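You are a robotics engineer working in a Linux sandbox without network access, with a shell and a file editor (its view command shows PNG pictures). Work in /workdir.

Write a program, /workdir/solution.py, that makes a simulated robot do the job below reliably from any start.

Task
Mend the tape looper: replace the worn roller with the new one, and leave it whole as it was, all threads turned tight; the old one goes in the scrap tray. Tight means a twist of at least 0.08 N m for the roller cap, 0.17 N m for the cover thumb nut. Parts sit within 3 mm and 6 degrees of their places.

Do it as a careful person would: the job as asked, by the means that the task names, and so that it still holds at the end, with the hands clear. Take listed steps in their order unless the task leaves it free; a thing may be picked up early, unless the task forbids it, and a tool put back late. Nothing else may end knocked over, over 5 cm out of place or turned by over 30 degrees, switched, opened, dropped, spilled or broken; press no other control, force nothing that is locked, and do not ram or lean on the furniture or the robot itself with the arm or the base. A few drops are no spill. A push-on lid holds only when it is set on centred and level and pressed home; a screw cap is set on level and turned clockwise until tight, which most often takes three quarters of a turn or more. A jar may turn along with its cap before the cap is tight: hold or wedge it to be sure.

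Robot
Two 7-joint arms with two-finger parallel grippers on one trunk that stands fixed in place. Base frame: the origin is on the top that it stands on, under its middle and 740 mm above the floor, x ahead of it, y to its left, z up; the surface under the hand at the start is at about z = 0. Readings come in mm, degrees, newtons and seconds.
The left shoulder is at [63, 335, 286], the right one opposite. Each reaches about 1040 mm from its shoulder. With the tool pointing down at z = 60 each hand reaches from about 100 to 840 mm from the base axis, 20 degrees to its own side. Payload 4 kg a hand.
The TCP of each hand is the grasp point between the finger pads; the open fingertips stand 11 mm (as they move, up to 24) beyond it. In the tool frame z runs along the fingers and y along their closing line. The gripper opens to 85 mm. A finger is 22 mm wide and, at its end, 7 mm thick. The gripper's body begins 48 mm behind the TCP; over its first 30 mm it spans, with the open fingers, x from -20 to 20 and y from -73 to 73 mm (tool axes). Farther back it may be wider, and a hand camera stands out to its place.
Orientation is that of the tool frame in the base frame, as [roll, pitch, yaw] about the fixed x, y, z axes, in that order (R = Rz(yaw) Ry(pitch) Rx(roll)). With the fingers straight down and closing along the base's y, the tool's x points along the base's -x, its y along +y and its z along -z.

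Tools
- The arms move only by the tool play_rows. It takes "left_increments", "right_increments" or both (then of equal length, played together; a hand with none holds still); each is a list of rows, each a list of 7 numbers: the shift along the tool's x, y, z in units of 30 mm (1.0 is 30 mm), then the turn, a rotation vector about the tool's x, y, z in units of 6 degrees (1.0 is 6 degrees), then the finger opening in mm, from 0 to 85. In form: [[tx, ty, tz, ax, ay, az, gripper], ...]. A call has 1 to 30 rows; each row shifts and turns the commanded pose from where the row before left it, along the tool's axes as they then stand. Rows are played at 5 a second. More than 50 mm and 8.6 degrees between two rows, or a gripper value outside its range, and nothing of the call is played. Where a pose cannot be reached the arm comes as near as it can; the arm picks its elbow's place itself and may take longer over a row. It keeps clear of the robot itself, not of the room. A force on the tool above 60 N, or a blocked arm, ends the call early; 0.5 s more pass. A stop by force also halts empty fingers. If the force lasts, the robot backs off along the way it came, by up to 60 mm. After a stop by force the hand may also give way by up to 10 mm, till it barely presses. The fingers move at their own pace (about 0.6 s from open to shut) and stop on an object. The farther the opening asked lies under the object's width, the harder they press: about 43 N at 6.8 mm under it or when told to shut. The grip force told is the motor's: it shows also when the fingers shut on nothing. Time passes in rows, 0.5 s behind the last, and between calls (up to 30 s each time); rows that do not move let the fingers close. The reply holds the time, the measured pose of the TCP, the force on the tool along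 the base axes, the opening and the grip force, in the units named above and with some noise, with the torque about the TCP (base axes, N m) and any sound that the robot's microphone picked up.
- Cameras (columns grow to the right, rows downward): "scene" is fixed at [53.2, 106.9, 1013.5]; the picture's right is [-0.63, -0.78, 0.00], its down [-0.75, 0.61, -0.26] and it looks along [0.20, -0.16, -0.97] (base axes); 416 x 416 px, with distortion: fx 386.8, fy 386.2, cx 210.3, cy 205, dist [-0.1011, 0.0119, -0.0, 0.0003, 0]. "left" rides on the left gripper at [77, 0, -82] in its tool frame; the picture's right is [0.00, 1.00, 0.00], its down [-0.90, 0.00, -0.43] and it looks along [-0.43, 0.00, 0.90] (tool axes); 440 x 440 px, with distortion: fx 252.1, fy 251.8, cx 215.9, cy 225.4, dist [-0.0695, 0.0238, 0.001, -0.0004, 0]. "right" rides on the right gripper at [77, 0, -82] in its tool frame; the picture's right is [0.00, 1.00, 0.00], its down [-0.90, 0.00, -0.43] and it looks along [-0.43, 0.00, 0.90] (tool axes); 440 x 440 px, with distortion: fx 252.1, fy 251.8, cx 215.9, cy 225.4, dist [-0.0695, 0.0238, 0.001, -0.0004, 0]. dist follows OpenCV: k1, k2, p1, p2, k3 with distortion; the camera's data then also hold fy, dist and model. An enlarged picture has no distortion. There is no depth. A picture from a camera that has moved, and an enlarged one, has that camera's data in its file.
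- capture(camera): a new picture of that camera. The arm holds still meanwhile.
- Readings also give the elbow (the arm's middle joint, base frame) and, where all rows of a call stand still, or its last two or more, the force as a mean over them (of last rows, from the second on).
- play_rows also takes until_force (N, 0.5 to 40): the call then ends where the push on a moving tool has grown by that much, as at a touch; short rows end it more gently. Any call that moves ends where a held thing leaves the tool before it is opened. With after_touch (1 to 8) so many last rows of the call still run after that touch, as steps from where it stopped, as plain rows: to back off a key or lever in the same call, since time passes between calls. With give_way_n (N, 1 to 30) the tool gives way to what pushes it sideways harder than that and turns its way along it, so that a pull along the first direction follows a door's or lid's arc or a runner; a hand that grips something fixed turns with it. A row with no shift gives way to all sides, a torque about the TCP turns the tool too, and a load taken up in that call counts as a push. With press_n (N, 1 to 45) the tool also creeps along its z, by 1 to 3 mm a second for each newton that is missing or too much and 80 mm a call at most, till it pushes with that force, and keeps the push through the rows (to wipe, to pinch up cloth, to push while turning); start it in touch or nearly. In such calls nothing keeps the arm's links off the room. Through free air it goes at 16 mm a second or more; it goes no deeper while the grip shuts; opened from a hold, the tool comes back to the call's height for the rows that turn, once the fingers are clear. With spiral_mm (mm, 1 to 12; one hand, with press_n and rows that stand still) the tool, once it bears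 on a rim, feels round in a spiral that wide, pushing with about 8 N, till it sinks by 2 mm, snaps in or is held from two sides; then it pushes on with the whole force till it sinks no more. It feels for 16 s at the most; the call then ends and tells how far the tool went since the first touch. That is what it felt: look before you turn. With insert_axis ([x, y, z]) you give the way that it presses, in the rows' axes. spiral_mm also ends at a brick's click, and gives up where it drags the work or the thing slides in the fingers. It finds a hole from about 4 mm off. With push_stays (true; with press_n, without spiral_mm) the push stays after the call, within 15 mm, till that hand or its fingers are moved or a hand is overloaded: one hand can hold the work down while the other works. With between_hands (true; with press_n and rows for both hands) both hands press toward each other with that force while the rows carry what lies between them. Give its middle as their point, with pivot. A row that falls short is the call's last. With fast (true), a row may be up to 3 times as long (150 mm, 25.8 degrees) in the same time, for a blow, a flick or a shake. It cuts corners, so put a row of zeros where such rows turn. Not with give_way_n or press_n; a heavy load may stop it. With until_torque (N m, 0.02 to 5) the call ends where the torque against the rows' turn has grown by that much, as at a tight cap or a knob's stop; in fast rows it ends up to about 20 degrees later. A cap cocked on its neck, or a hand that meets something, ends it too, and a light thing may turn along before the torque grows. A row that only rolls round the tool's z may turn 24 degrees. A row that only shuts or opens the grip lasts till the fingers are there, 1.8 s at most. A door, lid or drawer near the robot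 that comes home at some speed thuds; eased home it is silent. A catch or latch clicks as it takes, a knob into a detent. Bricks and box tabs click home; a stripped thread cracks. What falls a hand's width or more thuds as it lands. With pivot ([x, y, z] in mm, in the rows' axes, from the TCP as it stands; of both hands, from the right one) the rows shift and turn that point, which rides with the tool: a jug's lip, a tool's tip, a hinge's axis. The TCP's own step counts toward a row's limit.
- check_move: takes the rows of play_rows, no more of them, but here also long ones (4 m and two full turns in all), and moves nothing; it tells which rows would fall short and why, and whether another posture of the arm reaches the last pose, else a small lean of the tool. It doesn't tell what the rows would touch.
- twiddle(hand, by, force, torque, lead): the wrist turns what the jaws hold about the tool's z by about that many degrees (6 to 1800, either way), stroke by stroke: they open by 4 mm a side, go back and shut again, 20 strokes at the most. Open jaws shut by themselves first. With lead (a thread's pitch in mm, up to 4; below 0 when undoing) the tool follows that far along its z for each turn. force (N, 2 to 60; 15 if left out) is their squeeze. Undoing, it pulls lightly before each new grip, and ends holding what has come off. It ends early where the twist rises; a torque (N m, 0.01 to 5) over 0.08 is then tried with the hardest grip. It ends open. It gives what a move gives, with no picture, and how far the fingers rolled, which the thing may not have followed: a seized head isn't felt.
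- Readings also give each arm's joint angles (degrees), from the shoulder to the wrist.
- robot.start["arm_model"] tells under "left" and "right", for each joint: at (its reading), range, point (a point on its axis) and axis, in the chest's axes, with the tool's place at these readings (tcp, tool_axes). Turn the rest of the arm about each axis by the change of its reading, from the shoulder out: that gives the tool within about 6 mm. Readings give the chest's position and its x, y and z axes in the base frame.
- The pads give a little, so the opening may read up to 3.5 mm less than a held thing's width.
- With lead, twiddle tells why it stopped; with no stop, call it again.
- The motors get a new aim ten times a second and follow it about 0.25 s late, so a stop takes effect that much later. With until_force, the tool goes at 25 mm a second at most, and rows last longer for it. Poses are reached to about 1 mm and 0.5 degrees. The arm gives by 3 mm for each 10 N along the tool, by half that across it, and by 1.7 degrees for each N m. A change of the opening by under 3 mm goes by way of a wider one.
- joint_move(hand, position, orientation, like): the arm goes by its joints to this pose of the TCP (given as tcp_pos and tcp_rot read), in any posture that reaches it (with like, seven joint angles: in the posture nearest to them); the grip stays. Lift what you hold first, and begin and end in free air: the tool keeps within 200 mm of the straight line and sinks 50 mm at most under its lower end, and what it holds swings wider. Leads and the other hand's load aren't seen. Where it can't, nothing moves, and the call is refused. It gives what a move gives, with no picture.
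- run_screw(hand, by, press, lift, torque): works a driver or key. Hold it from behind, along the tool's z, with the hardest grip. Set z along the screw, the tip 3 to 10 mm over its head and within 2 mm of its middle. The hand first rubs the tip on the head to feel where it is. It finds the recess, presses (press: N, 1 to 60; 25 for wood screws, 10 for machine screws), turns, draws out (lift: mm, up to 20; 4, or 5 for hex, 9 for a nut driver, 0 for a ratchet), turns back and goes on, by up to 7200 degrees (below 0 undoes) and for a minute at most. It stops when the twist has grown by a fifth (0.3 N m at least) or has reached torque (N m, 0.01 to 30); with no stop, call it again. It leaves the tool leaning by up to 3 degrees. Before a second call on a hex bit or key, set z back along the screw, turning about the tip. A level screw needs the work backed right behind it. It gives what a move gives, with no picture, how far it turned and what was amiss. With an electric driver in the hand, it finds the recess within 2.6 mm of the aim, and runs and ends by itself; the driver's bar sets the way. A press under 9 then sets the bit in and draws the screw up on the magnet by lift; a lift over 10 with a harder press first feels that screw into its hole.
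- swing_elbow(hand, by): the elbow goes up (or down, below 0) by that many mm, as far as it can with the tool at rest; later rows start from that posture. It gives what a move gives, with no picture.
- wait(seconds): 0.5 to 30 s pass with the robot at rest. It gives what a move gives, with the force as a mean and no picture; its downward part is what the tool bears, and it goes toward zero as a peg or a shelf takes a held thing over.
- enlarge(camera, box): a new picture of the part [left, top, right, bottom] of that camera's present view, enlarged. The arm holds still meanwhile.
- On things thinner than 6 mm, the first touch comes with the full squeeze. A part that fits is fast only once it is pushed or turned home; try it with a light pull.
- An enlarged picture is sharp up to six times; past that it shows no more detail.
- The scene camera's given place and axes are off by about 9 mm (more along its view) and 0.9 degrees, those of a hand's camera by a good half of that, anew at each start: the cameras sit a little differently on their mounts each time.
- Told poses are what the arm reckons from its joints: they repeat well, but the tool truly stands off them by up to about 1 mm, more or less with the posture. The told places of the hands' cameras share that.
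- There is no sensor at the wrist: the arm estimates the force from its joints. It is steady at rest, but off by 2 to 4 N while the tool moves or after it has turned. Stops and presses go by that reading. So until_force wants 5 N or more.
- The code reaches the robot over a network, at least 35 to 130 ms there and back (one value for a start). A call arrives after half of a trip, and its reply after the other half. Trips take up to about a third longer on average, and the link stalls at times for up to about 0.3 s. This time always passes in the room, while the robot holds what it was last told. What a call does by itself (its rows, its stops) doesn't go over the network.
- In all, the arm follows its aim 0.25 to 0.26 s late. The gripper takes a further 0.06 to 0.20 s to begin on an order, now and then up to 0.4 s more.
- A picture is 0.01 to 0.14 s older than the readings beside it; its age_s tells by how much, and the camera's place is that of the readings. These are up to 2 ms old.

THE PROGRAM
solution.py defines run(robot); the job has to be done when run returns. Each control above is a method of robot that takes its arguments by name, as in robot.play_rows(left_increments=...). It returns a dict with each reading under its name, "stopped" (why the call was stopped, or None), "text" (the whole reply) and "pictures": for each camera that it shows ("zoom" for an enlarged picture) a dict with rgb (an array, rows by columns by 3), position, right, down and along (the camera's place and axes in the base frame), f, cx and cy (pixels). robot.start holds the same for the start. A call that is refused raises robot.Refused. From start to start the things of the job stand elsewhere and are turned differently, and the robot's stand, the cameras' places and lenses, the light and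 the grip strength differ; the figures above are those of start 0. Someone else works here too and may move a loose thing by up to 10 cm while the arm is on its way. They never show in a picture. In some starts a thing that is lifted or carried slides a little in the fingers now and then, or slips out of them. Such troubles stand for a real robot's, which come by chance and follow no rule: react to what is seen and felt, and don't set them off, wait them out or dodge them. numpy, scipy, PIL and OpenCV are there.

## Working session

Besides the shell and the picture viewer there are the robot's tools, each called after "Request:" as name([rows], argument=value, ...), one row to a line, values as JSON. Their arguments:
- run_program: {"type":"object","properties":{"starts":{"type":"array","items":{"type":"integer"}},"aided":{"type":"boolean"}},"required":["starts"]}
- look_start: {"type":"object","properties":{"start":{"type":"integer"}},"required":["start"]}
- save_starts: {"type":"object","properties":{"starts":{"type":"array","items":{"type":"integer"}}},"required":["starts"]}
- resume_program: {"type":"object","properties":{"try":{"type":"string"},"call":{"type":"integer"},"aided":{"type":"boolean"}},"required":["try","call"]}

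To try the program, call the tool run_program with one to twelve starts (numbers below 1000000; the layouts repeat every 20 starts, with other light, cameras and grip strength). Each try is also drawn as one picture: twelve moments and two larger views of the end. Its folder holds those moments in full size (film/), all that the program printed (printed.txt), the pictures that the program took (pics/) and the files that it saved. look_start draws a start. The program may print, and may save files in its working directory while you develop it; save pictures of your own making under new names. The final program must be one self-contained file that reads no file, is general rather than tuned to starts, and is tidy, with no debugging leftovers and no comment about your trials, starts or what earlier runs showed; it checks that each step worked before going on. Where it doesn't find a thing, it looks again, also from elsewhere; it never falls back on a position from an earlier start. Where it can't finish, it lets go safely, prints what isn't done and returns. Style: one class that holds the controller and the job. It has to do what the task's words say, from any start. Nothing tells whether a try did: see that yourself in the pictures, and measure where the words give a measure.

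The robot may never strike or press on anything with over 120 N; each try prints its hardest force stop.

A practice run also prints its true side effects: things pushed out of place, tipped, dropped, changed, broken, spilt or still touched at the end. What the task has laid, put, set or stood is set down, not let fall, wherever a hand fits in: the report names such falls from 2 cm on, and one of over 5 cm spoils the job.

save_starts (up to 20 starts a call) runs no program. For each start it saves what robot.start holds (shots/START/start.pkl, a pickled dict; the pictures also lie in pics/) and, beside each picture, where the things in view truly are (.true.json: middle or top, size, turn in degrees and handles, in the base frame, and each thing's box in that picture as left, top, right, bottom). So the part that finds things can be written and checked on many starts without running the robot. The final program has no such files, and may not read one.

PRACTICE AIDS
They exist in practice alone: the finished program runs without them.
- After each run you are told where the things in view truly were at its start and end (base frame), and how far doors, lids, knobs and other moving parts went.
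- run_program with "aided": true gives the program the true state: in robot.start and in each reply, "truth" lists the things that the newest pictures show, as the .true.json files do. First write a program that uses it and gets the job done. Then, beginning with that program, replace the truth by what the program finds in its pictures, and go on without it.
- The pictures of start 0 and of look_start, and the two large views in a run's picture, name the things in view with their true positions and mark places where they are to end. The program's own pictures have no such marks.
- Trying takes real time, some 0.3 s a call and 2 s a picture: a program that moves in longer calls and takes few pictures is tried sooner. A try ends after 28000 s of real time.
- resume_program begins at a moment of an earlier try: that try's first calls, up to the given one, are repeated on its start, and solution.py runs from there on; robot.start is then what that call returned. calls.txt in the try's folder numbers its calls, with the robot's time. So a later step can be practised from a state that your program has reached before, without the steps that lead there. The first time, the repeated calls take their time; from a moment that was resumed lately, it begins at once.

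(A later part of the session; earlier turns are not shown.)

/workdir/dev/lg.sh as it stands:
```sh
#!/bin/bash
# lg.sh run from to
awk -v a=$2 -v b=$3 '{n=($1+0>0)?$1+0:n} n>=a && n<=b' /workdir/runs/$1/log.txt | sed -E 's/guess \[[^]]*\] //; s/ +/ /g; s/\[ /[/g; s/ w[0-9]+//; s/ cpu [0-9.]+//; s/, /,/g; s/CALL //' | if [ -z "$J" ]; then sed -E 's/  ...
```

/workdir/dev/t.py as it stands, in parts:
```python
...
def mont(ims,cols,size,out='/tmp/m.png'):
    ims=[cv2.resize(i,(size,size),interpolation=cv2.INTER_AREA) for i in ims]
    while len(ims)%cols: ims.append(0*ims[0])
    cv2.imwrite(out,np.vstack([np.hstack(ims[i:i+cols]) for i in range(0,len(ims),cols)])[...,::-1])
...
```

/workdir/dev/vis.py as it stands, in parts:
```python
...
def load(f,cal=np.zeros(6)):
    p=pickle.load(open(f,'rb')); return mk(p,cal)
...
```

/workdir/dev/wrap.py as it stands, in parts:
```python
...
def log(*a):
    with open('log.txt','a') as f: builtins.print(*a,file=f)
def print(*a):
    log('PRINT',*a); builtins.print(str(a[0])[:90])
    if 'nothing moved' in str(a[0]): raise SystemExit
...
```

Request:
run_program(starts=[0,1,2,4,7,8,9,12,15,16,17,18], aided=true)

```text
start 0: the program ran to its end; ended at 2549 s after 1847 calls; force stops 0; side effects: none; picture: runs/012_start0/film.png
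truly, at the start (base frame, mm): new roller middle [243.0, -247.0, 17.0], turned -175.0 degrees; roller cover middle [270.0, 24.0, 109.0], turned -90.0 degrees; cover thumb nut middle [270.0, 102.0, 110.0], turned -90.0 degrees; cover thumb nut middle [270.0, -55.0, 110.0], turned -90.0 degrees; scrap tray top [405.0, 300.0, 13.0], turned -90.0 degrees; tape looper middle [310.0, 30.0, 61.0], turned -90.0 degrees; scrap tray middle [405.0, 300.0, 20.0], turned -90.0 degrees; repair project board middle [340.0, 30.0, 5.0], turned -90.0 degrees; tape looper leaflet middle [616.0, 8.0, 133.0], turned -90.0 degrees
truly, at the end (base frame, mm): roller cover middle [457.0, -222.0, 20.0], turned -90.0 degrees; roller cap middle [287.0, 285.0, 16.0], turned -124.0 degrees; cover thumb nut middle [270.0, 219.0, 17.0], turned 159.0 degrees; cover thumb nut middle [402.0, -263.0, 17.0], turned -142.0 degrees; worn roller middle [266.0, 3.0, 75.0], turned -90.0 degrees; scrap tray top [405.0, 300.0, 13.0], turned -90.0 degrees; scrap tray middle [405.0, 300.0, 20.0], turned -90.0 degrees; tape looper middle [311.0, 29.0, 61.0], turned -90.0 degrees; repair project board middle [340.0, 30.0, 5.0], turned -90.0 degrees; tape looper leaflet middle [616.0, 8.0, 133.0], turned -90.0 degrees
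ow 7 (right hand): the arm was blocked (upper ar
Setback: the arm was stopped (stopped in row 7 (right hand): the arm was blocked (upper ar
Setback: the arm was stopped (stopped in row 7 (right hand): the arm was blocked (upper ar
Setback: the arm was stopped (stopped in row 7 (right hand): the arm was blocked (upper ar
Setback: the arm was stopped (stopped in row 7 (right hand): the arm was blocked (upper ar
Setback: the arm was stopped (stopped in row 7 (right hand): the arm was blocked (upper ar
Setback: the arm was stopped (stopped in row 3 (right hand): the arm was blocked (forearm 
Setback: the arm was stopped (stopped in row 7 (right hand): the arm was blocked (forearm 
Setback: the arm was stopped (stopped in row 7 (right hand): the arm was blocked (upper ar
Setback: the arm was stopped (stopped in row 6 (right hand): the arm was blocked (upper ar
Setback: the arm was stopped (stopped in row 6 (right hand): the arm was blocked (upper ar
Setback: the arm was stopped (stopped in row 5 (right hand): the arm was blocked; the comm
Setback: the arm was stopped (stopped in row 5 (right hand): the arm was blocked (upper ar
Setback: the arm was stopped (stopped in row 7 (right hand): the arm was blocked (upper ar
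Setback: the arm was stopped (stopped in row 8 (right hand): the arm was blocked (upper ar
Setback: the arm was stopped (stopped in row 7 (right hand): the arm was blocked (upper ar
Setback: the arm was stopped (stopped in row 7 (right hand): the arm was blocked (upper ar
Setback: the arm was stopped (stopped in row 6 (right hand): the arm was blocked (upper ar
Setback: the arm was stopped (stopped in row 7 (right hand): the arm was blocked (upper ar
Setback: the arm was stopped (stopped in row 7 (right hand): the arm was blocked (upper ar
Setback: the arm was stopped (stopped in row 8 (right hand): the arm was blocked (upper ar
Setback: the arm was stopped (stopped in row 7 (right hand): the arm was blocked (upper ar
Setback: there is no room to put the roller cap down.
Setback: there is no room to put the roller cap down.
Setback: there is no room to put the roller cap down.
Setback: there is no room to put the roller cap down.
Setback: there is no room to put the roller cap down.
Setback: there is no room to put the roller cap down.
Setback: there is no room to put the roller cap down.
Setback: there is no room to put the roller cap down.
Setback: there is no room to put the roller cap down.
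Setback: there is no room to put the roller cap down.

start 1: the program ran to its end; ended at 8424 s after 6078 calls; force stops 3, the hardest at 60 N; side effects: none; picture: runs/012_start1/film.png
truly, at the start (base frame, mm): new roller middle [320.0, -253.0, 17.0], turned 24.0 degrees; roller cover middle [270.0, 23.0, 109.0], turned -90.0 degrees; cover thumb nut middle [270.0, 102.0, 110.0], turned -90.0 degrees; cover thumb nut middle [270.0, -55.0, 110.0], turned -90.0 degrees; scrap tray top [405.0, 300.0, 13.0], turned -90.0 degrees; tape looper leaflet middle [613.0, 30.0, 133.0], turned -90.0 degrees; scrap tray middle [405.0, 300.0, 20.0], turned -90.0 degrees; tape looper middle [310.0, 30.0, 61.0], turned -90.0 degrees; repair project board middle [340.0, 30.0, 5.0], turned -90.0 degrees
truly, at the end (base frame, mm): new roller middle [445.0, -222.0, 17.0], turned -17.0 degrees; roller cover middle [270.0, 22.0, 109.0], turned -90.0 degrees; cover thumb nut middle [275.0, 247.0, 17.0], turned 152.0 degrees; cover thumb nut middle [382.0, -304.0, 17.0], turned 142.0 degrees; scrap tray top [405.0, 300.0, 13.0], turned -90.0 degrees; tape looper middle [310.0, 30.0, 61.0], turned -90.0 degrees; repair project board middle [340.0, 30.0, 5.0], turned -90.0 degrees
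t it.
Setback: the roller cap was not found where the hand can get at it.
Setback: the roller cap was not found where the hand can get at it.
Setback: the roller cap was not found where the hand can get at it.
Setback: the roller cap was not found where the hand can get at it.
Setback: the roller cap was not found where the hand can get at it.
Setback: the arm was stopped (stopped in row 4 (right hand): the force on the tool passed 
Setback: the roller cap was not found where the hand can get at it.
Setback: the roller cap was not found where the hand can get at it.
Setback: the roller cap was not found where the hand can get at it.
Setback: the roller cap was not found where the hand can get at it.
Setback: the roller cap was not found where the hand can get at it.
Setback: the roller cap was not found where the hand can get at it.
Setback: the roller cap was not found where the hand can get at it.
Setback: the roller cap was not found where the hand can get at it.
Setback: the roller cap was not found where the hand can get at it.
Setback: the roller cap was not found where the hand can get at it.
Setback: the roller cap was not found where the hand can get at it.
Setback: the roller cap was not found where the hand can get at it.
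Setback: the arm was stopped (stopped in row 5 (right hand): the force on the tool passed 
Setback: the roller cap was not found where the hand can get at it.
Setback: the roller cap was not found where the hand can get at it.
Setback: the roller cap was not found where the hand can get at it.
Setback: the roller cap was not found where the hand can get at it.
Setback: the roller cap was not found where the hand can get at it.
Setback: the roller cap was not found where the hand can get at it.
Setback: the roller cap was not found where the hand can get at it.
Setback: the roller cap was not found where the hand can get at it.
Setback: the roller cap was not found where the hand can get at it.
Setback: the roller cap was not found where the hand can get at it.
Setback: the roller cap was not found where the hand can get at it.
Setback: the roller cap was not found where the hand can get at it.
Setback: the roller cap was not found where the hand can get at it.
Setback: the roller cap was not found where the hand can get at it.
Setback: the roller cap was not found where the hand can get at it.
Setback: the roller cap was not found where the hand can get at it.
Setback: the roller cap was not found where the hand can get at it.

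start 2: the program ran to its end; ended at 1082 s after 633 calls; force stops 0; side effects: none; picture: runs/012_start2/film.png
truly, at the start (base frame, mm): new roller middle [194.0, -261.0, 17.0], turned -152.0 degrees; roller cover middle [270.0, -27.0, 109.0], turned -90.0 degrees; cover thumb nut middle [270.0, 52.0, 110.0], turned -90.0 degrees; cover thumb nut middle [270.0, -105.0, 110.0], turned -90.0 degrees; scrap tray top [405.0, 250.0, 13.0], turned -90.0 degrees; tape looper leaflet middle [613.0, -20.0, 133.0], turned -90.0 degrees; scrap tray middle [405.0, 250.0, 20.0], turned -90.0 degrees; tape looper middle [310.0, -20.0, 61.0], turned -90.0 degrees; repair project board middle [340.0, -20.0, 5.0], turned -90.0 degrees
truly, at the end (base frame, mm): roller cover middle [269.0, -29.0, 109.0], turned -90.0 degrees; cover thumb nut middle [269.0, 51.0, 110.0], turned -161.0 degrees; cover thumb nut middle [269.0, -106.0, 110.0], turned -119.0 degrees; worn roller middle [404.0, 250.0, 21.0], turned -135.0 degrees; scrap tray top [405.0, 250.0, 13.0], turned -90.0 degrees
Setback: the arm fell short of its aim.
The tape looper is mended.

start 4: the program ran to its end; ended at 417 s after 268 calls; force stops 0; side effects: tl cover is still touched; picture: runs/012_start4/film.png
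truly, at the start (base frame, mm): new roller middle [327.0, -201.0, 17.0], turned 136.0 degrees; roller cover middle [220.0, -27.0, 109.0], turned -90.0 degrees; cover thumb nut middle [220.0, 52.0, 110.0], turned -90.0 degrees; cover thumb nut middle [220.0, -105.0, 110.0], turned -90.0 degrees; scrap tray top [355.0, 250.0, 13.0], turned -90.0 degrees; tape looper middle [260.0, -20.0, 61.0], turned -90.0 degrees; tape looper leaflet middle [572.0, 24.0, 133.0], turned -91.0 degrees; scrap tray middle [355.0, 250.0, 20.0], turned -90.0 degrees; repair project board middle [290.0, -20.0, 5.0], turned -90.0 degrees
truly, at the end (base frame, mm): new roller middle [327.0, -201.0, 17.0], turned 136.0 degrees; roller cover middle [219.0, -27.0, 148.0], turned -90.0 degrees; cover thumb nut middle [225.0, 171.0, 17.0], turned 147.0 degrees; cover thumb nut middle [389.0, -211.0, 17.0], turned 131.0 degrees; scrap tray top [355.0, 250.0, 13.0], turned -90.0 degrees; tape looper middle [260.0, -19.0, 61.0], turned -90.0 degrees; repair project board middle [290.0, -19.0, 5.0], turned -90.0 degrees; scrap tray middle [355.0, 250.0, 20.0], turned -90.0 degrees; tape looper leaflet middle [572.0, 24.0, 133.0], turned -91.0 degrees
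Setback: the arm fell short of its aim.
Setback: there is no room to put the cover down.
Setback: there is no room to put the cover down.
Setback: there is no room to put the cover down.
Setback: there is no room to put the cover down.
Setback: there is no room to put the cover down.
Setback: there is no room to put the cover down.
Setback: there is no room to put the cover down.
Setback: there is no room to put the cover down.
Setback: there is no room to put the cover down.
Setback: there is no room to put the cover down.
Setback: there is no room to put the cover down.
Setback: there is no room to put the cover down.
Setback: there is no room to put the cover down.
Setback: there is no room to put the cover down.
Setback: there is no room to put the cover down.
Setback: there is no room to put the cover down.
Setback: there is no room to put the cover down.
Setback: there is no room to put the cover down.
Setback: there is no room to put the cover down.
Setback: there is no room to put the cover down.
Not done: take off the cover; take off the roller cap; put the worn roller in the scrap tr

start 7: the program ran to its end; ended at 1176 s after 848 calls; force stops 0; side effects: none; picture: runs/012_start7/film.png
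truly, at the start (base frame, mm): new roller middle [189.0, -242.0, 17.0], turned 137.0 degrees; roller cover middle [220.0, -27.0, 109.0], turned -90.0 degrees; cover thumb nut middle [220.0, 52.0, 110.0], turned -90.0 degrees; cover thumb nut middle [220.0, -105.0, 110.0], turned -90.0 degrees; scrap tray top [355.0, 250.0, 13.0], turned -90.0 degrees; tape looper leaflet middle [570.0, -10.0, 133.0], turned -91.0 degrees; tape looper middle [260.0, -20.0, 61.0], turned -90.0 degrees; repair project board middle [290.0, -20.0, 5.0], turned -90.0 degrees; scrap tray middle [355.0, 250.0, 20.0], turned -90.0 degrees
truly, at the end (base frame, mm): new roller middle [189.0, -242.0, 17.0], turned 137.0 degrees; roller cover middle [406.0, -270.0, 20.0], turned -90.0 degrees; roller cap middle [236.0, -23.0, 66.0], turned 173.0 degrees; cover thumb nut middle [226.0, 170.0, 17.0], turned 126.0 degrees; cover thumb nut middle [348.0, -210.0, 17.0], turned 13.0 degrees; worn roller middle [215.0, -46.0, 75.0], turned -89.0 degrees; scrap tray top [355.0, 250.0, 13.0], turned -90.0 degrees
Setback: the right thumb nut left the fingers.
Setback: the cover left the fingers.
Setback: the roller cap left the fingers.
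Setback: the roller cap was not found where the hand can get at it.
Setback: the roller cap was not found where the hand can get at it.
Setback: the arm fell short of its aim.
Setback: the roller cap was not found where the hand can get at it.
Setback: the arm fell short of its aim.
Setback: the roller cap was not found where the hand can get at it.
Setback: the arm fell short of its aim.
Setback: the arm was stopped (stopped in row 10 (right hand): the arm was blocked (upper a
Setback: the roller cap was not found where the hand can get at it.
Not done: take off the roller cap; put the worn roller in the scrap tray; fit the new roll

start 8: the program ran to its end; ended at 1375 s after 857 calls; force stops 0; side effects: none; picture: runs/012_start8/film.png
truly, at the start (base frame, mm): new roller middle [170.0, -157.0, 15.0], turned -29.0 degrees; roller cover middle [270.0, -77.0, 109.0], turned -90.0 degrees; cover thumb nut middle [270.0, 2.0, 110.0], turned -90.0 degrees; cover thumb nut middle [270.0, -155.0, 110.0], turned -90.0 degrees; scrap tray top [405.0, 200.0, 13.0], turned -90.0 degrees; tape looper leaflet middle [613.0, -70.0, 133.0], turned -90.0 degrees; scrap tray middle [405.0, 200.0, 20.0], turned -90.0 degrees; tape looper middle [310.0, -70.0, 61.0], turned -90.0 degrees; repair project board middle [340.0, -70.0, 5.0], turned -90.0 degrees
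truly, at the end (base frame, mm): new roller middle [266.0, -96.0, 75.0], turned -158.0 degrees; roller cover middle [272.0, -78.0, 109.0], turned -90.0 degrees; cover thumb nut middle [240.0, 144.0, 17.0], turned -67.0 degrees; cover thumb nut middle [270.0, -156.0, 110.0], turned -136.0 degrees; worn roller middle [402.0, 201.0, 21.0], turned -47.0 degrees; scrap tray top [405.0, 200.0, 13.0], turned -90.0 degrees
Setback: the new roller left the fingers.
Setback: the left thumb nut left the fingers.
Setback: the left thumb nut does not sit square in the fingers.
Setback: the left thumb nut does not slide on.
Setback: the left thumb nut does not slide on.
Setback: the left thumb nut does not slide on.
Setback: the left thumb nut does not slide on.
Setback: the left thumb nut does not slide on.
Setback: the left thumb nut does not slide on.
Setback: the fingers did not close on the left thumb nut.
Setback: the left thumb nut does not slide on.
Not done: screw the left thumb nut tight; see that the worn roller is still in the tray.

start 9: the program ran to its end; ended at 690 s after 465 calls; force stops 0; side effects: none; picture: runs/012_start9/film.png
truly, at the start (base frame, mm): new roller middle [246.0, -297.0, 17.0], turned 106.0 degrees; roller cover middle [220.0, -27.0, 109.0], turned -90.0 degrees; cover thumb nut middle [220.0, 52.0, 110.0], turned -90.0 degrees; cover thumb nut middle [220.0, -105.0, 110.0], turned -90.0 degrees; scrap tray top [355.0, 250.0, 13.0], turned -90.0 degrees; tape looper leaflet middle [569.0, 22.0, 133.0], turned -89.0 degrees; tape looper middle [260.0, -20.0, 61.0], turned -90.0 degrees; repair project board middle [290.0, -20.0, 5.0], turned -90.0 degrees; scrap tray middle [355.0, 250.0, 20.0], turned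 -90.0 degrees
truly, at the end (base frame, mm): new roller middle [247.0, -304.0, 17.0], turned 108.0 degrees; roller cover middle [220.0, -27.0, 109.0], turned -90.0 degrees; cover thumb nut middle [220.0, 52.0, 110.0], turned -90.0 degrees; cover thumb nut middle [236.0, -279.0, 20.0], turned -116.0 degrees; scrap tray top [355.0, 250.0, 13.0], turned -90.0 degrees
Setback: the right thumb nut left the fingers.
Setback: the right thumb nut was not found where the hand can get at it.
Setback: the right thumb nut was not found where the hand can get at it.
Setback: the right thumb nut was not found where the hand can get at it.
Setback: the arm was stopped (stopped in row 2 (right hand): the arm was blocked (forearm 
Setback: the arm was stopped (stopped in row 2 (right hand): the arm was blocked (forearm 
Setback: the arm fell short of its aim.
Setback: the arm fell short of its aim.
Setback: the arm fell short of its aim.
Setback: the arm fell short of its aim.
Not done: take off the right thumb nut; take off the left thumb nut; take off the cover; t

start 12: the program ran to its end; ended at 457 s after 281 calls; force stops 0; side effects: tl cover is still touched; picture: runs/012_start12/film.png
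truly, at the start (base frame, mm): new roller middle [281.0, -227.0, 17.0], turned 160.0 degrees; roller cover middle [220.0, -27.0, 109.0], turned -90.0 degrees; cover thumb nut middle [220.0, 52.0, 110.0], turned -90.0 degrees; cover thumb nut middle [220.0, -105.0, 110.0], turned -90.0 degrees; scrap tray top [355.0, 250.0, 13.0], turned -90.0 degrees; tape looper leaflet middle [563.0, -20.0, 133.0], turned -90.0 degrees; tape looper middle [260.0, -20.0, 61.0], turned -90.0 degrees; scrap tray middle [355.0, 250.0, 20.0], turned -90.0 degrees; repair project board middle [290.0, -20.0, 5.0], turned -90.0 degrees
truly, at the end (base frame, mm): new roller middle [281.0, -227.0, 17.0], turned 160.0 degrees; roller cover middle [220.0, -27.0, 148.0], turned -90.0 degrees; cover thumb nut middle [249.0, 178.0, 17.0], turned 179.0 degrees; cover thumb nut middle [367.0, -288.0, 17.0], turned 117.0 degrees; scrap tray top [355.0, 250.0, 13.0], turned -90.0 degrees; tape looper middle [261.0, -21.0, 61.0], turned -90.0 degrees; repair project board middle [290.0, -21.0, 5.0], turned -90.0 degrees; tape looper leaflet middle [563.0, -20.0, 133.0], turned -90.0 degrees; scrap tray middle [355.0, 250.0, 20.0], turned -90.0 degrees
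Setback: the right thumb nut left the fingers.
Setback: the left thumb nut left the fingers.
Setback: there is no room to put the cover down.
Setback: there is no room to put the cover down.
Setback: there is no room to put the cover down.
Setback: there is no room to put the cover down.
Setback: there is no room to put the cover down.
Setback: there is no room to put the cover down.
Setback: there is no room to put the cover down.
Setback: there is no room to put the cover down.
Setback: there is no room to put the cover down.
Setback: there is no room to put the cover down.
Setback: there is no room to put the cover down.
Setback: there is no room to put the cover down.
Setback: there is no room to put the cover down.
Setback: there is no room to put the cover down.
Setback: there is no room to put the cover down.
Setback: there is no room to put the cover down.
Setback: there is no room to put the cover down.
Setback: there is no room to put the cover down.
Setback: there is no room to put the cover down.
Setback: there is no room to put the cover down.
Not done: take off the cover; take off the roller cap; put the worn roller in the scrap tr

start 15: the program ran to its end; ended at 805 s after 581 calls; force stops 0; side effects: none; picture: runs/012_start15/film.png
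truly, at the start (base frame, mm): new roller middle [221.0, -327.0, 17.0], turned 76.0 degrees; roller cover middle [270.0, -76.0, 109.0], turned -90.0 degrees; cover thumb nut middle [270.0, 2.0, 110.0], turned -90.0 degrees; cover thumb nut middle [270.0, -155.0, 110.0], turned -90.0 degrees; scrap tray top [405.0, 200.0, 13.0], turned -90.0 degrees; tape looper middle [310.0, -70.0, 61.0], turned -90.0 degrees; scrap tray middle [405.0, 200.0, 20.0], turned -90.0 degrees; repair project board middle [340.0, -70.0, 5.0], turned -90.0 degrees; tape looper leaflet middle [624.0, -100.0, 133.0], turned -90.0 degrees
truly, at the end (base frame, mm): new roller middle [265.0, -96.0, 75.0], turned 158.0 degrees; roller cover middle [426.0, -328.0, 20.0], turned -90.0 degrees; roller cap middle [267.0, 52.0, 66.0], turned -83.0 degrees; cover thumb nut middle [271.0, 124.0, 17.0], turned 158.0 degrees; cover thumb nut middle [358.0, -420.0, 17.0], turned 124.0 degrees; worn roller middle [404.0, 199.0, 21.0], turned -137.0 degrees; scrap tray top [405.0, 200.0, 13.0], turned -90.0 degrees
Setback: the cover left the fingers.
Setback: the new roller left the fingers.
Setback: the roller cap left the fingers.
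Setback: the arm fell short of its aim.
Setback: the roller cap was not found where the hand can get at it.
Setback: the arm fell short of its aim.
Setback: the arm fell short of its aim.
Setback: the arm fell short of its aim.
Setback: the arm fell short of its aim.
Setback: the arm fell short of its aim.
Setback: the arm fell short of its aim.
Setback: the arm fell short of its aim.
Not done: screw the roller cap tight; put the cover back; screw the right thumb nut tight;

start 16: the program ran to its end; ended at 1298 s after 953 calls; force stops 0; side effects: tl retainer on the floor; picture: runs/012_start16/film.png
truly, at the start (base frame, mm): new roller middle [181.0, -91.0, 17.0], turned -94.0 degrees; roller cover middle [270.0, -77.0, 109.0], turned -90.0 degrees; cover thumb nut middle [270.0, 2.0, 110.0], turned -90.0 degrees; cover thumb nut middle [270.0, -155.0, 110.0], turned -90.0 degrees; scrap tray top [405.0, 200.0, 13.0], turned -90.0 degrees; scrap tray middle [405.0, 200.0, 20.0], turned -90.0 degrees; tape looper leaflet middle [617.0, -37.0, 133.0], turned -90.0 degrees; tape looper middle [310.0, -70.0, 61.0], turned -90.0 degrees; repair project board middle [340.0, -70.0, 5.0], turned -90.0 degrees
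truly, at the end (base frame, mm): new roller middle [181.0, -91.0, 17.0], turned -94.0 degrees; roller cover middle [436.0, -331.0, 20.0], turned -90.0 degrees; cover thumb nut middle [273.0, 121.0, 17.0], turned -116.0 degrees; cover thumb nut middle [365.0, -261.0, 17.0], turned 152.0 degrees; worn roller middle [266.0, -96.0, 75.0], turned -90.0 degrees; scrap tray top [405.0, 200.0, 13.0], turned -90.0 degrees
Setback: the right thumb nut left the fingers.
Setback: the left thumb nut left the fingers.
Setback: the cover left the fingers.
Setback: the roller cap left the fingers.
Setback: the roller cap was not found where the hand can get at it.
Setback: the arm fell short of its aim.
Setback: the roller cap was not found where the hand can get at it.
Setback: the roller cap was not found where the hand can get at it.
Setback: the roller cap was not found where the hand can get at it.
Setback: the arm fell short of its aim.
Setback: the roller cap was not found where the hand can get at it.
Setback: the arm fell short of its aim.
Setback: the roller cap was not found where the hand can get at it.
Not done: take off the roller cap; put the worn roller in the scrap tray; fit the new roll

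start 17: the program ran to its end; ended at 418 s after 269 calls; force stops 0; side effects: tl cover is still touched; picture: runs/012_start17/film.png
truly, at the start (base frame, mm): new roller middle [263.0, -211.0, 17.0], turned -17.0 degrees; roller cover middle [220.0, -27.0, 109.0], turned -90.0 degrees; cover thumb nut middle [220.0, 52.0, 110.0], turned -90.0 degrees; cover thumb nut middle [220.0, -105.0, 110.0], turned -90.0 degrees; scrap tray top [355.0, 250.0, 13.0], turned -90.0 degrees; tape looper leaflet middle [563.0, -20.0, 133.0], turned -90.0 degrees; scrap tray middle [355.0, 250.0, 20.0], turned -90.0 degrees; tape looper middle [260.0, -20.0, 61.0], turned -90.0 degrees; repair project board middle [290.0, -20.0, 5.0], turned -90.0 degrees
truly, at the end (base frame, mm): new roller middle [263.0, -211.0, 17.0], turned -17.0 degrees; roller cover middle [220.0, -27.0, 149.0], turned -90.0 degrees; cover thumb nut middle [228.0, 174.0, 17.0], turned 167.0 degrees; cover thumb nut middle [348.0, -210.0, 17.0], turned 131.0 degrees; scrap tray top [355.0, 250.0, 13.0], turned -90.0 degrees; tape looper middle [260.0, -20.0, 61.0], turned -90.0 degrees; repair project board middle [290.0, -20.0, 5.0], turned -90.0 degrees; scrap tray middle [355.0, 250.0, 20.0], turned -90.0 degrees; tape looper leaflet middle [563.0, -20.0, 133.0], turned -90.0 degrees
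Setback: the arm fell short of its aim.
Setback: there is no room to put the cover down.
Setback: there is no room to put the cover down.
Setback: there is no room to put the cover down.
Setback: there is no room to put the cover down.
Setback: there is no room to put the cover down.
Setback: there is no room to put the cover down.
Setback: there is no room to put the cover down.
Setback: there is no room to put the cover down.
Setback: there is no room to put the cover down.
Setback: there is no room to put the cover down.
Setback: there is no room to put the cover down.
Setback: there is no room to put the cover down.
Setback: there is no room to put the cover down.
Setback: there is no room to put the cover down.
Setback: there is no room to put the cover down.
Setback: there is no room to put the cover down.
Setback: there is no room to put the cover down.
Setback: there is no room to put the cover down.
Setback: there is no room to put the cover down.
Setback: there is no room to put the cover down.
Not done: take off the cover; take off the roller cap; put the worn roller in the scrap tr

start 18: the program ran to its end; ended at 546 s after 369 calls; force stops 0; side effects: none; picture: runs/012_start18/film.png
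truly, at the start (base frame, mm): new roller middle [148.0, -244.0, 17.0], turned -11.0 degrees; roller cover middle [220.0, -27.0, 109.0], turned -90.0 degrees; cover thumb nut middle [220.0, 52.0, 110.0], turned -90.0 degrees; cover thumb nut middle [220.0, -105.0, 110.0], turned -90.0 degrees; scrap tray top [355.0, 250.0, 13.0], turned -90.0 degrees; tape looper leaflet middle [563.0, -20.0, 133.0], turned -90.0 degrees; scrap tray middle [355.0, 250.0, 20.0], turned -90.0 degrees; tape looper middle [260.0, -20.0, 61.0], turned -90.0 degrees; repair project board middle [290.0, -20.0, 5.0], turned -90.0 degrees
truly, at the end (base frame, mm): new roller middle [148.0, -244.0, 17.0], turned -11.0 degrees; roller cover middle [220.0, -26.0, 109.0], turned -90.0 degrees; cover thumb nut middle [298.0, 6.0, 72.0], turned 69.0 degrees; cover thumb nut middle [350.0, -369.0, 17.0], turned 107.0 degrees; scrap tray top [355.0, 250.0, 13.0], turned -90.0 degrees
Setback: the left thumb nut left the fingers.
Setback: the left thumb nut was not found where the hand can get at it.
Setback: the arm was stopped (stopped in row 13 (right hand): the arm was blocked (upper a
Setback: the arm fell short of its aim.
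Setback: the arm fell short of its aim.
Setback: the arm fell short of its aim.
Setback: the arm fell short of its aim.
Setback: the arm fell short of its aim.
Setback: the arm fell short of its aim.
Setback: the arm fell short of its aim.
Not done: take off the left thumb nut; take off the cover; take off the roller cap; put th
```

```bash
cd /workdir; for s in 0 7 9 18; do grep -m1 -B3 "was blocked" runs/012_start$s/log.txt | grep CALL | sed -E 's/ +/ /g; s/\[ /[/g; s/ w[0-9]+//; s/, /,/g; s/ F \[[^]]*\] Tz [-0-9.]+ g [0-9.]+ [0-9.]+//' | cut -c1-250 | tail -2; done; echo; for s in 2 4 15 16; do grep -m1 -B2 "fell short" runs/012_start$s/log.txt | grep CALL | sed -E 's/ +/ /g; s/\[ /[/g; s/ w[0-9]+//; s/, /,/g; s/ F \[[^]]*\] Tz [-0-9.]+ g [0-9.]+ [0-9.]+//' | cut -c1-300; done; W=200 J=1 dev/lg.sh 012_start4 1 6
```

```text
215 CALL park/set_down/quarter_turn/quarter_turn/settle/move t 330.3 [415.8 -252.1 34.8 53. -13.1 -103.6] J [-74,90,-71,124,58,29,54] the right upper arm leant on something,up to 50 N hardest press of base,trunk or arm so far: 50 N
216 CALL park/set_down/quarter_turn/quarter_turn/settle/move t 332.0 [416.2 -253.2 33.8 52.7 -13.3 -102.8] J [-73,88,-69,125,56,27,57] stopped in row 2 (right hand): the arm was blocked (upper arm on something outside) the right upper arm leant on so
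753 CALL take_off/fetch/approach/travel/move t 1057.4 [69.3 -470.2 167.5 21.5 -37.9 -150.1] J [-165,97,-120,130,37,93,53] 
754 CALL take_off/fetch/approach/travel/move t 1060.7 [145.1 -457.7 168.1 20.5 -12.8 -106.8] J [-132,77,-121,136,41,84,62] stopped in row 10 (right hand): the arm was blocked (upper arm on something outside) the right upper arm leant on something,up 
441 CALL take_off/fetch/approach/travel/move t 665.1 [104.1 -446.9 166.6 38.3 4.2 -83.5] J [-118,93,-119,126,34,107,71] the right forearm leant on something,up to 42 N hardest press of base,trunk or arm so far: 41 N
442 CALL take_off/fetch/approach/travel/move t 666.0 [105.4 -447. 164.8 38.4 4.3 -83.4] J [-118,93,-119,126,34,106,71] stopped in row 2 (right hand): the arm was blocked (forearm on something outside) the right forearm leant on something,up to 67 N h
338 CALL take_off/fetch/approach/travel/move t 510.3 [98.6 -473.4 173.4 25.3 6.2 -79.4] J [-125,71,-110,128,37,96,92] stopped in row 13 (right hand): the arm was blocked (upper arm on something outside) the right upper arm leant on something,up to 11

171 CALL take_off/fetch/approach/leads/travel/move t 203.9 [347.7 -211.3 167.9 -0. -0.2 -126.8] J [142,-43,88,124,48,67,-25] 
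172 CALL take_off/fetch/approach/leads/travel/move t 205.8 [294.1 -29.5 258.9 -0.3 -0.4 -100.1] J [176,-36,93,103,37,78,-11] right hand out of reach,approached as far as the arm can: row 6 (row 6: joint 1 at its end (1 is at the shoulder); short by 18.0 mm and 2.0 degrees)
138 CALL take_off/fetch/approach/leads/travel/move t 220.8 [389.4 -211.1 168.7 -0.2 -0.1 -114. ] J [146,-34,106,118,39,58,6] 
139 CALL take_off/fetch/approach/leads/travel/move t 223.0 [275.5 -32.1 257. -0.2 0. -92.8] J [175,-33,94,105,34,76,-4] right hand out of reach,approached as far as the arm can: row 7 (row 7: joint 1 at its end (1 is at the shoulder); short by 34.0 mm and 3.0 degrees)
468 CALL fit/fetch_square/fetch/approach/leads/travel/move t 665.9 [133.8 -203.6 168.3 -20.6 -45.1 -204.2] J [135,24,17,139,25,61,-162] 
469 CALL fit/fetch_square/fetch/approach/leads/travel/move t 669.7 [169.8 -249.2 200.4 -18.5 -39.1 -197. ] J [55,21,-74,145,34,78,-175] right hand out of reach,approached as far as the arm can: row 2 (row 2: joint 4,7 at its end (1 is at the shoulder); short by 11.0 mm and 1.0 degree
400 CALL take_off/fetch/approach/fingers t 610.5 [79.3 -468.8 167.7 27.9 1.3 -87.1] J [-137,64,-102,129,35,88,102] 
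401 CALL take_off/fetch/approach/leads/travel/move t 611.2 [89.2 -435.6 175.2 26.2 1.5 -86.5] J [-137,60,-107,134,31,84,98] right hand out of reach,approached as far as the arm can: row 1 (row 1: the arm would meet the robot's body; short by 4.0 mm and 0.0 degrees)
1 clear_view/retreat t 2.4 [346.4 -147.2 389.2 0. -0. 0. ] F [0.0,0.1,0.1] Tz -0.14 g 85.2 0.0 J [10,4,-25,87,2,89,146] 
2 clear_view/retreat position=[230.0,630.0,400.0] orientation=[180.0,0.0,-29.999999999999993] t 5.6 [346.4 -147.2 389.2 0. -0. 0. ] F [0.2,-0.1,-0.4] Tz -0.17 g 85.2 0.1 J [10,4,-25,87,2,89,146] 
3 clear_view/retreat t 8.1 [346.5 -147.4 390.1 0. -0. 0. ] F [0.7,-0.4,-0.1] Tz -0.09 g 85.2 0.1 J [10,4,-25,87,2,89,146] 
4 clear_view/retreat position=[400.0,-560.0,390.0] orientation=[180.0,0.0,29.999999999999993] like=[-30,15,0,85,0,85,40] t 13.2 [399.7 -560. 389.9 0.3 -0.1 -149.8] F [3.7,-2.2,-0.6] Tz -0.02 g 85.2 0.
4 STEP survey t 13.2 looper None
5 survey/travel/move t 14.2 [399.7 -560. 390.1 -0.1 0.3 -150.3] F [4.3,-2.7,-0.8] Tz -0.12 g 85.2 0.1 J [-46,14,-16,75,4,91,60] 
6 FIND 1 find_looper WHOLE 90 -> [228.95 -33.67 -3.32 -0. -0. -0.16] score 0.71 [(' cover',[220.0,-27.0,109.0],0)]
```

```bash
cd /workdir && cat > dev/after.sh <<'E'
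#!/bin/bash
# after.sh run pattern count : compact log after the last line matching the pattern
n=$(grep -n "$2" /workdir/runs/$1/log.txt | sed -n "${K:-\$}p" | cut -d: -f1)
tail -n +$n /workdir/runs/$1/log.txt | grep -v "${X:-FIND\|CALL}" | head -$3 | sed -E 's/guess \[[^]]*\] //; s/ +/ /g; s/\[ /[/g; s/ w[0-9]+//; s/ cpu [0-9.]+//; s/, /,/g; s/CALL //; s/([0-9]\.[0-9])[0-9]([] ])/\1\2/g; s/thumb nut|roller //' | cut -c1-${W:-170}
E
chmod +x dev/after.sh; for s in 7 15 9 18; do echo == $s; dev/after.sh 012_start$s DROP 19 | grep -v " 0\.[0-3][0-9]$"; done
```

```text
== 7
293 DROP cap
PRINT Setback: the cap left the fingers.
298 SPOTS [177. -213. 16.] [219. -207. 16.] [126. -435. 6.] [351. -195. 16.] [420. -279. 20.] [255. -150. 16.] [378. -573. 6.]
299 EXAM cap right [176.4 -218.8 21.5 -50.1 -75.1 -37.4 ] 0.55
300 EXAM cap right [219.8 -215.5 22.4 -18.4 -77.8 -11.6] 0.42
301 EXAM cap right [134.4 -419.3 12.5 -38.5 -81.9 -35.3] 0.42
303 EXAM cap right [422.8 -291.7 25.5 21.0 -87.6 12.0] 0.47
317 SPOTS [345. -195. 16.] [192. -453. 6.] [87. 0. 6.] [81. -51. 6.] [120. -339. 6.] [261. -153. 16.] [360. 93. 16.]
319 EXAM cap scene [186.3 -452.2 13.9 -125.1 -1.4 -88.6] 0.62
322 EXAM cap scene [115.3 -330.5 12.5 -27.0 85.6 -159.9] 0.40
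== 15
448 DROP cap
PRINT Setback: the cap left the fingers.
453 SPOTS [141. -204. 6.] [375. -192. 64.] [390. -228. 16.] [186. -180. 16.] [144. -306. 6.] [126. -273. 6.] [267. 63. 16.]
454 EXAM cap right [143.0 -207.2 12.5 -37.8 -81.8 -34.6] 0.55
455 EXAM cap right [360.0 -205.5 68.7 -29.5 85.4 -156.9] 0.42
456 EXAM cap right [385.7 -219.4 21.5 -35.2 83.3 -149.1] 0.44
458 EXAM cap right [129.9 -319.8 12.5 -30.6 -84.9 -24.6] 0.41
459 EXAM cap right [132.5 -260.2 12.5 37.7 81.7 160.4] 0.42
460 EXAM cap right [265.0 53.0 22.0 -38.8 -10.0 105. ] 0.66
465 CHECK fit/fetch_square/fetch/approach/grasp_pose/best_stance/can_travel right hand would fall short: row 5,6,7,8,9,12,13,14,15,16 (row 5: joint 4 at its end (1 is at 
466 CHECK fit/fetch_square/fetch/approach/grasp_pose/best_stance/can_travel right hand would fall short: row 5,6,7,8,9,12,13,14,15,16 (row 5: joint 4 at its end (1 is at 
467 CHECK fit/fetch_square/fetch/approach/grasp_pose/best_stance/can_travel right hand would fall short: row 5,6,7,8 (row 5: joint 4 at its end (1 is at the shoulder); sh
PRINT Setback: the arm fell short of its aim.
474 SPOTS [138. -204. 6.] [372. -192. 64.] [384. -225. 16.] [264. 63. 16.] [183. -180. 16.] [255. -117. 64.] [141. -306. 6.]
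475 EXAM cap right [126.4 -217.3 12.5 44.0 78.7 151.5] 0.41
476 EXAM cap right [357.0 -205. 68.5 -28.7 85.8 -158. ] 0.41
477 EXAM cap right [367.6 -237.7 21.5 -28.7 85.8 -157.9] 0.40
== 9
96 DROP right 
PRINT Setback: the right  left the fingers.
103 SPOTS [132. -252. 17.] [117. -273. 8.] [336. -372. 17.] [351. -306. 17.] [99. -312. 8.] [309. -408. 17.] [321. -288. 17.]
104 EXAM right  right [146.3 -263.5 21.5 55.8 70.4 330. ] 0.43
105 EXAM right  right [121.5 -287.4 12.5 -60.0 -67.1 135. ] 0.44
106 EXAM right  right [334.2 -362.1 21.5 2.3 90.1 -0. ] 0.45
107 EXAM right  right [335.7 -304.2 21.5 2.1 90.1 0. ] 0.44
109 EXAM right  right [300.6 -394.8 21.5 -13.8 -88.7 165. ] 0.41
127 SPOTS [255. -150. 17.] [186. -147. 17.] [234. -273. 17.] [312. -153. 17.] [333. -147. 17.] [198. -456. 8.] [192. -504. 8.]
130 EXAM right  scene [236.4 -278.9 23.6 -28.4 -38.4 150. ] 0.81
== 18
207 DROP left 
PRINT Setback: the left  left the fingers.
212 SPOTS [126. -237. 8.] [297. 0. 66.] [384. -252. 17.] [342. -225. 17.] [108. -480. 8.] [111. -444. 8.] [177. -210. 17.]
213 EXAM left  right [140.0 -251.9 12.5 -39.4 -80.6 150. ] 0.42
215 EXAM left  right [370.0 -266.9 21.5 26.8 -85.6 195. ] 0.42
221 SPOTS [297. 0. 66.] [459. -63. 8.] [462. 39. 8.] [459. -36. 8.] [462. 63. 8.] [462. 90. 8.] [459. 141. 8.]
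230 SPOTS [150. -30. 17.] [303. 0. 66.] [360. -105. 17.] [162. -102. 17.] [237. -57. 110.] [183. -42. 66.] [360. 6. 17.]
```

```bash
cd /workdir && python3 - <<'E'
import sys,re; sys.path.insert(0,'dev')
from t import *
ims=[]
for s,name in ((7,'roller cap'),(15,'roller cap'),(9,'nut'),(18,'nut')):
    L=open(f'runs/012_start{s}/log.txt').read().split('DROP')[-1]
    n=int(re.search(r'(\d+) SPOTS',L).group(1))
    fs=sorted(glob.glob(f'runs/012_start{s}/pics/*.png'))
    if s==7: print(n,[f.split('/')[-1] for f in fs[:6]])
    calls=[l for l in open(f'runs/012_start{s}/calls.txt')]
    k=sum(('capture' in l or 'enlarge' in l) for l in calls if l.split()[0].rstrip(':').isdigit() and int(l.split()[0].rstrip(':'))<=n)
    f=[f for f in fs if int(f.split('/')[-1][:3])==k]; print(s,n,k,f)
    ims.append(cv2.imread(f[0])[...,::-1])
mont(ims,2,660)
E
```

```text
298 ['000_left.png', '000_right.png', '000_scene.png', '008_scene.png', '011_right.png', '012_zoom.png']
7 298 43 []Traceback (most recent call last):
  File "<stdin>", line 12, in <module>
IndexError: list index out of range
```

```bash
cd /workdir && ls runs/012_start7/pics | sed -n '38,50p' | tr '\n' ' '; head -8 runs/012_start7/calls.txt | cut -c1-100; python3 - <<'E'
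import sys,re; sys.path.insert(0,'dev')
from t import *
ims=[]
for s,n in ((7,298),(7,317),(15,453),(9,103),(18,212),(18,214)):
    f=glob.glob(f'runs/012_start{s}/pics/{n+2:03d}_*.png'); print(f)
    ims.append(cv2.imread(f[0])[...,::-1])
mont(ims,3,500)
E
```

```text
036_zoom.png 037_zoom.json 037_zoom.png 038_zoom.json 038_zoom.png 039_zoom.json 039_zoom.png 044_zoom.json 044_zoom.png 050_zoom.json 050_zoom.png 119_scene.json 119_scene.png 1 2.4 s play_rows
2 5.6 s joint_move
3 8.0 s play_rows
4 12.9 s joint_move
5 13.9 s play_rows
6 13.9 s capture
7 19.3 s play_rows
8 19.4 s capture
[]Traceback (most recent call last):
  File "<stdin>", line 6, in <module>
IndexError: list index out of range
```

```bash
cd /workdir && ls runs/012_start7/pics/*.png | xargs -n1 basename | cut -c1-5| tr '\n' ' ' | cut -c1-500; echo; grep -n "capture\|enlarge" runs/012_start7/calls.txt | awk '{printf "%s%s ", $1, substr($4,1,1)}' | sed -E 's/[0-9]+://g' | cut -c1-400; echo; grep -E "FIND|SPOTS" runs/012_start7/log.txt | awk '{print $1}' | uniq | tr '\n' ' ' | cut -c1-300
```

```text
000_l 000_r 000_s 008_s 011_r 012_z 013_z 016_r 017_z 018_z 020_z 023_z 025_z 028_z 032_s 033_z 034_z 035_z 036_z 037_z 038_z 039_z 044_z 050_z 119_s 147_r 148_z 149_z 150_z 151_z 152_z 153_z 154_z 159_z 172_s 184_z 244_s 255_r 265_s 273_r 274_r 279_r 287_s 299_z 331_s 338_r 339_z 340_z 341_z 342_z 343_z 344_z 345_z 349_z 355_z 358_s 359_z 360_z 361_z 362_z 363_z 364_z 365_z 367_r 368_z 369_z 370_z 371_z 372_z 373_z 374_z 378_z 381_r 382_z 383_z 385_z 386_z 387_z 388_z 389_z 391_r 392_z 393_z 39

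6c 8c 9e 10e 12c 13e 14e 16e 18e 20e 22e 25c 26e 27e 28e 29e 30e 31e 32e 36e 41e 93c 120c 121e 122e 123e 124e 125e 126e 127e 131e 143c 154e 208c 219c 228c 236c 237c 241c 249c 261e 291c 298c 299e 300e 301e 302e 303e 304e 305e 309e 314e 317c 318e 319e 320e 321e 322e 323e 324e 326c 327e 328e 329e 330e 331e 332e 333e 337e 340c 341e 342e 343e 344e 345e 346e 347e 349c 350e 351e 352e 353e 354e 355e 356e 

6 8 9 10 12 13 14 16 18 20 22 25 26 27 28 29 30 31 32 36 41 120 121 122 123 124 125 126 127 131 154 219 236 237 241 261 298 299 300 301 302 303 304 305 309 314 317 318 319 320 321 322 323 324 326 327 328 329 330 331 332 333 337 340 341 342 343 344 345 346 347 349 350 351 352 353 354 355 356 360 363 
```

```bash
cd /workdir && cat >> dev/t.py <<'E'
def pics(run):
    fs=sorted(glob.glob(f'/workdir/runs/{run}/pics/*.png'),key=lambda f:int(f.split('/')[-1].split('_')[0]))[3:]
    ns=[int(l.split()[0]) for l in open(f'/workdir/runs/{run}/calls.txt') if 'capture' in l or 'enlarge' in l]
    return dict(zip(ns,fs))
def pic(run,n):
    f=pics(run)[n]; p=json.load(open(f[:-4]+'.json')); p['rgb']=cv2.imread(f)[...,::-1].copy(); p['file']=f; return p
E
python3 - <<'E'
import sys,re; sys.path.insert(0,'/workdir/dev')
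from t import *
ps=[pic(f'012_start{s}',n) for s,n in ((7,298),(7,317),(15,453),(9,103),(18,212),(18,214),(15,460),(9,130))]
print({k:v for k,v in ps[0].items() if k!='rgb'})
mont([p['rgb'] for p in ps],4,440)
E
```

```text
{'position': [352.0, 31.1, 383.4], 'right': [0.9735, -0.2285, 0.0044], 'down': [-0.2079, -0.8776, 0.4319], 'along': [-0.0948, -0.4214, -0.9019], 'f': 252.1, 'cx': 215.9, 'cy': 225.4, 'fy': 251.8, 'dist': [-0.0695, 0.0238, 0.001, -0.0004, 0], 'model': 'radial', 'age_s': 0.082, 'file': '/workdir/runs/012_start7/pics/338_right.png'}
```

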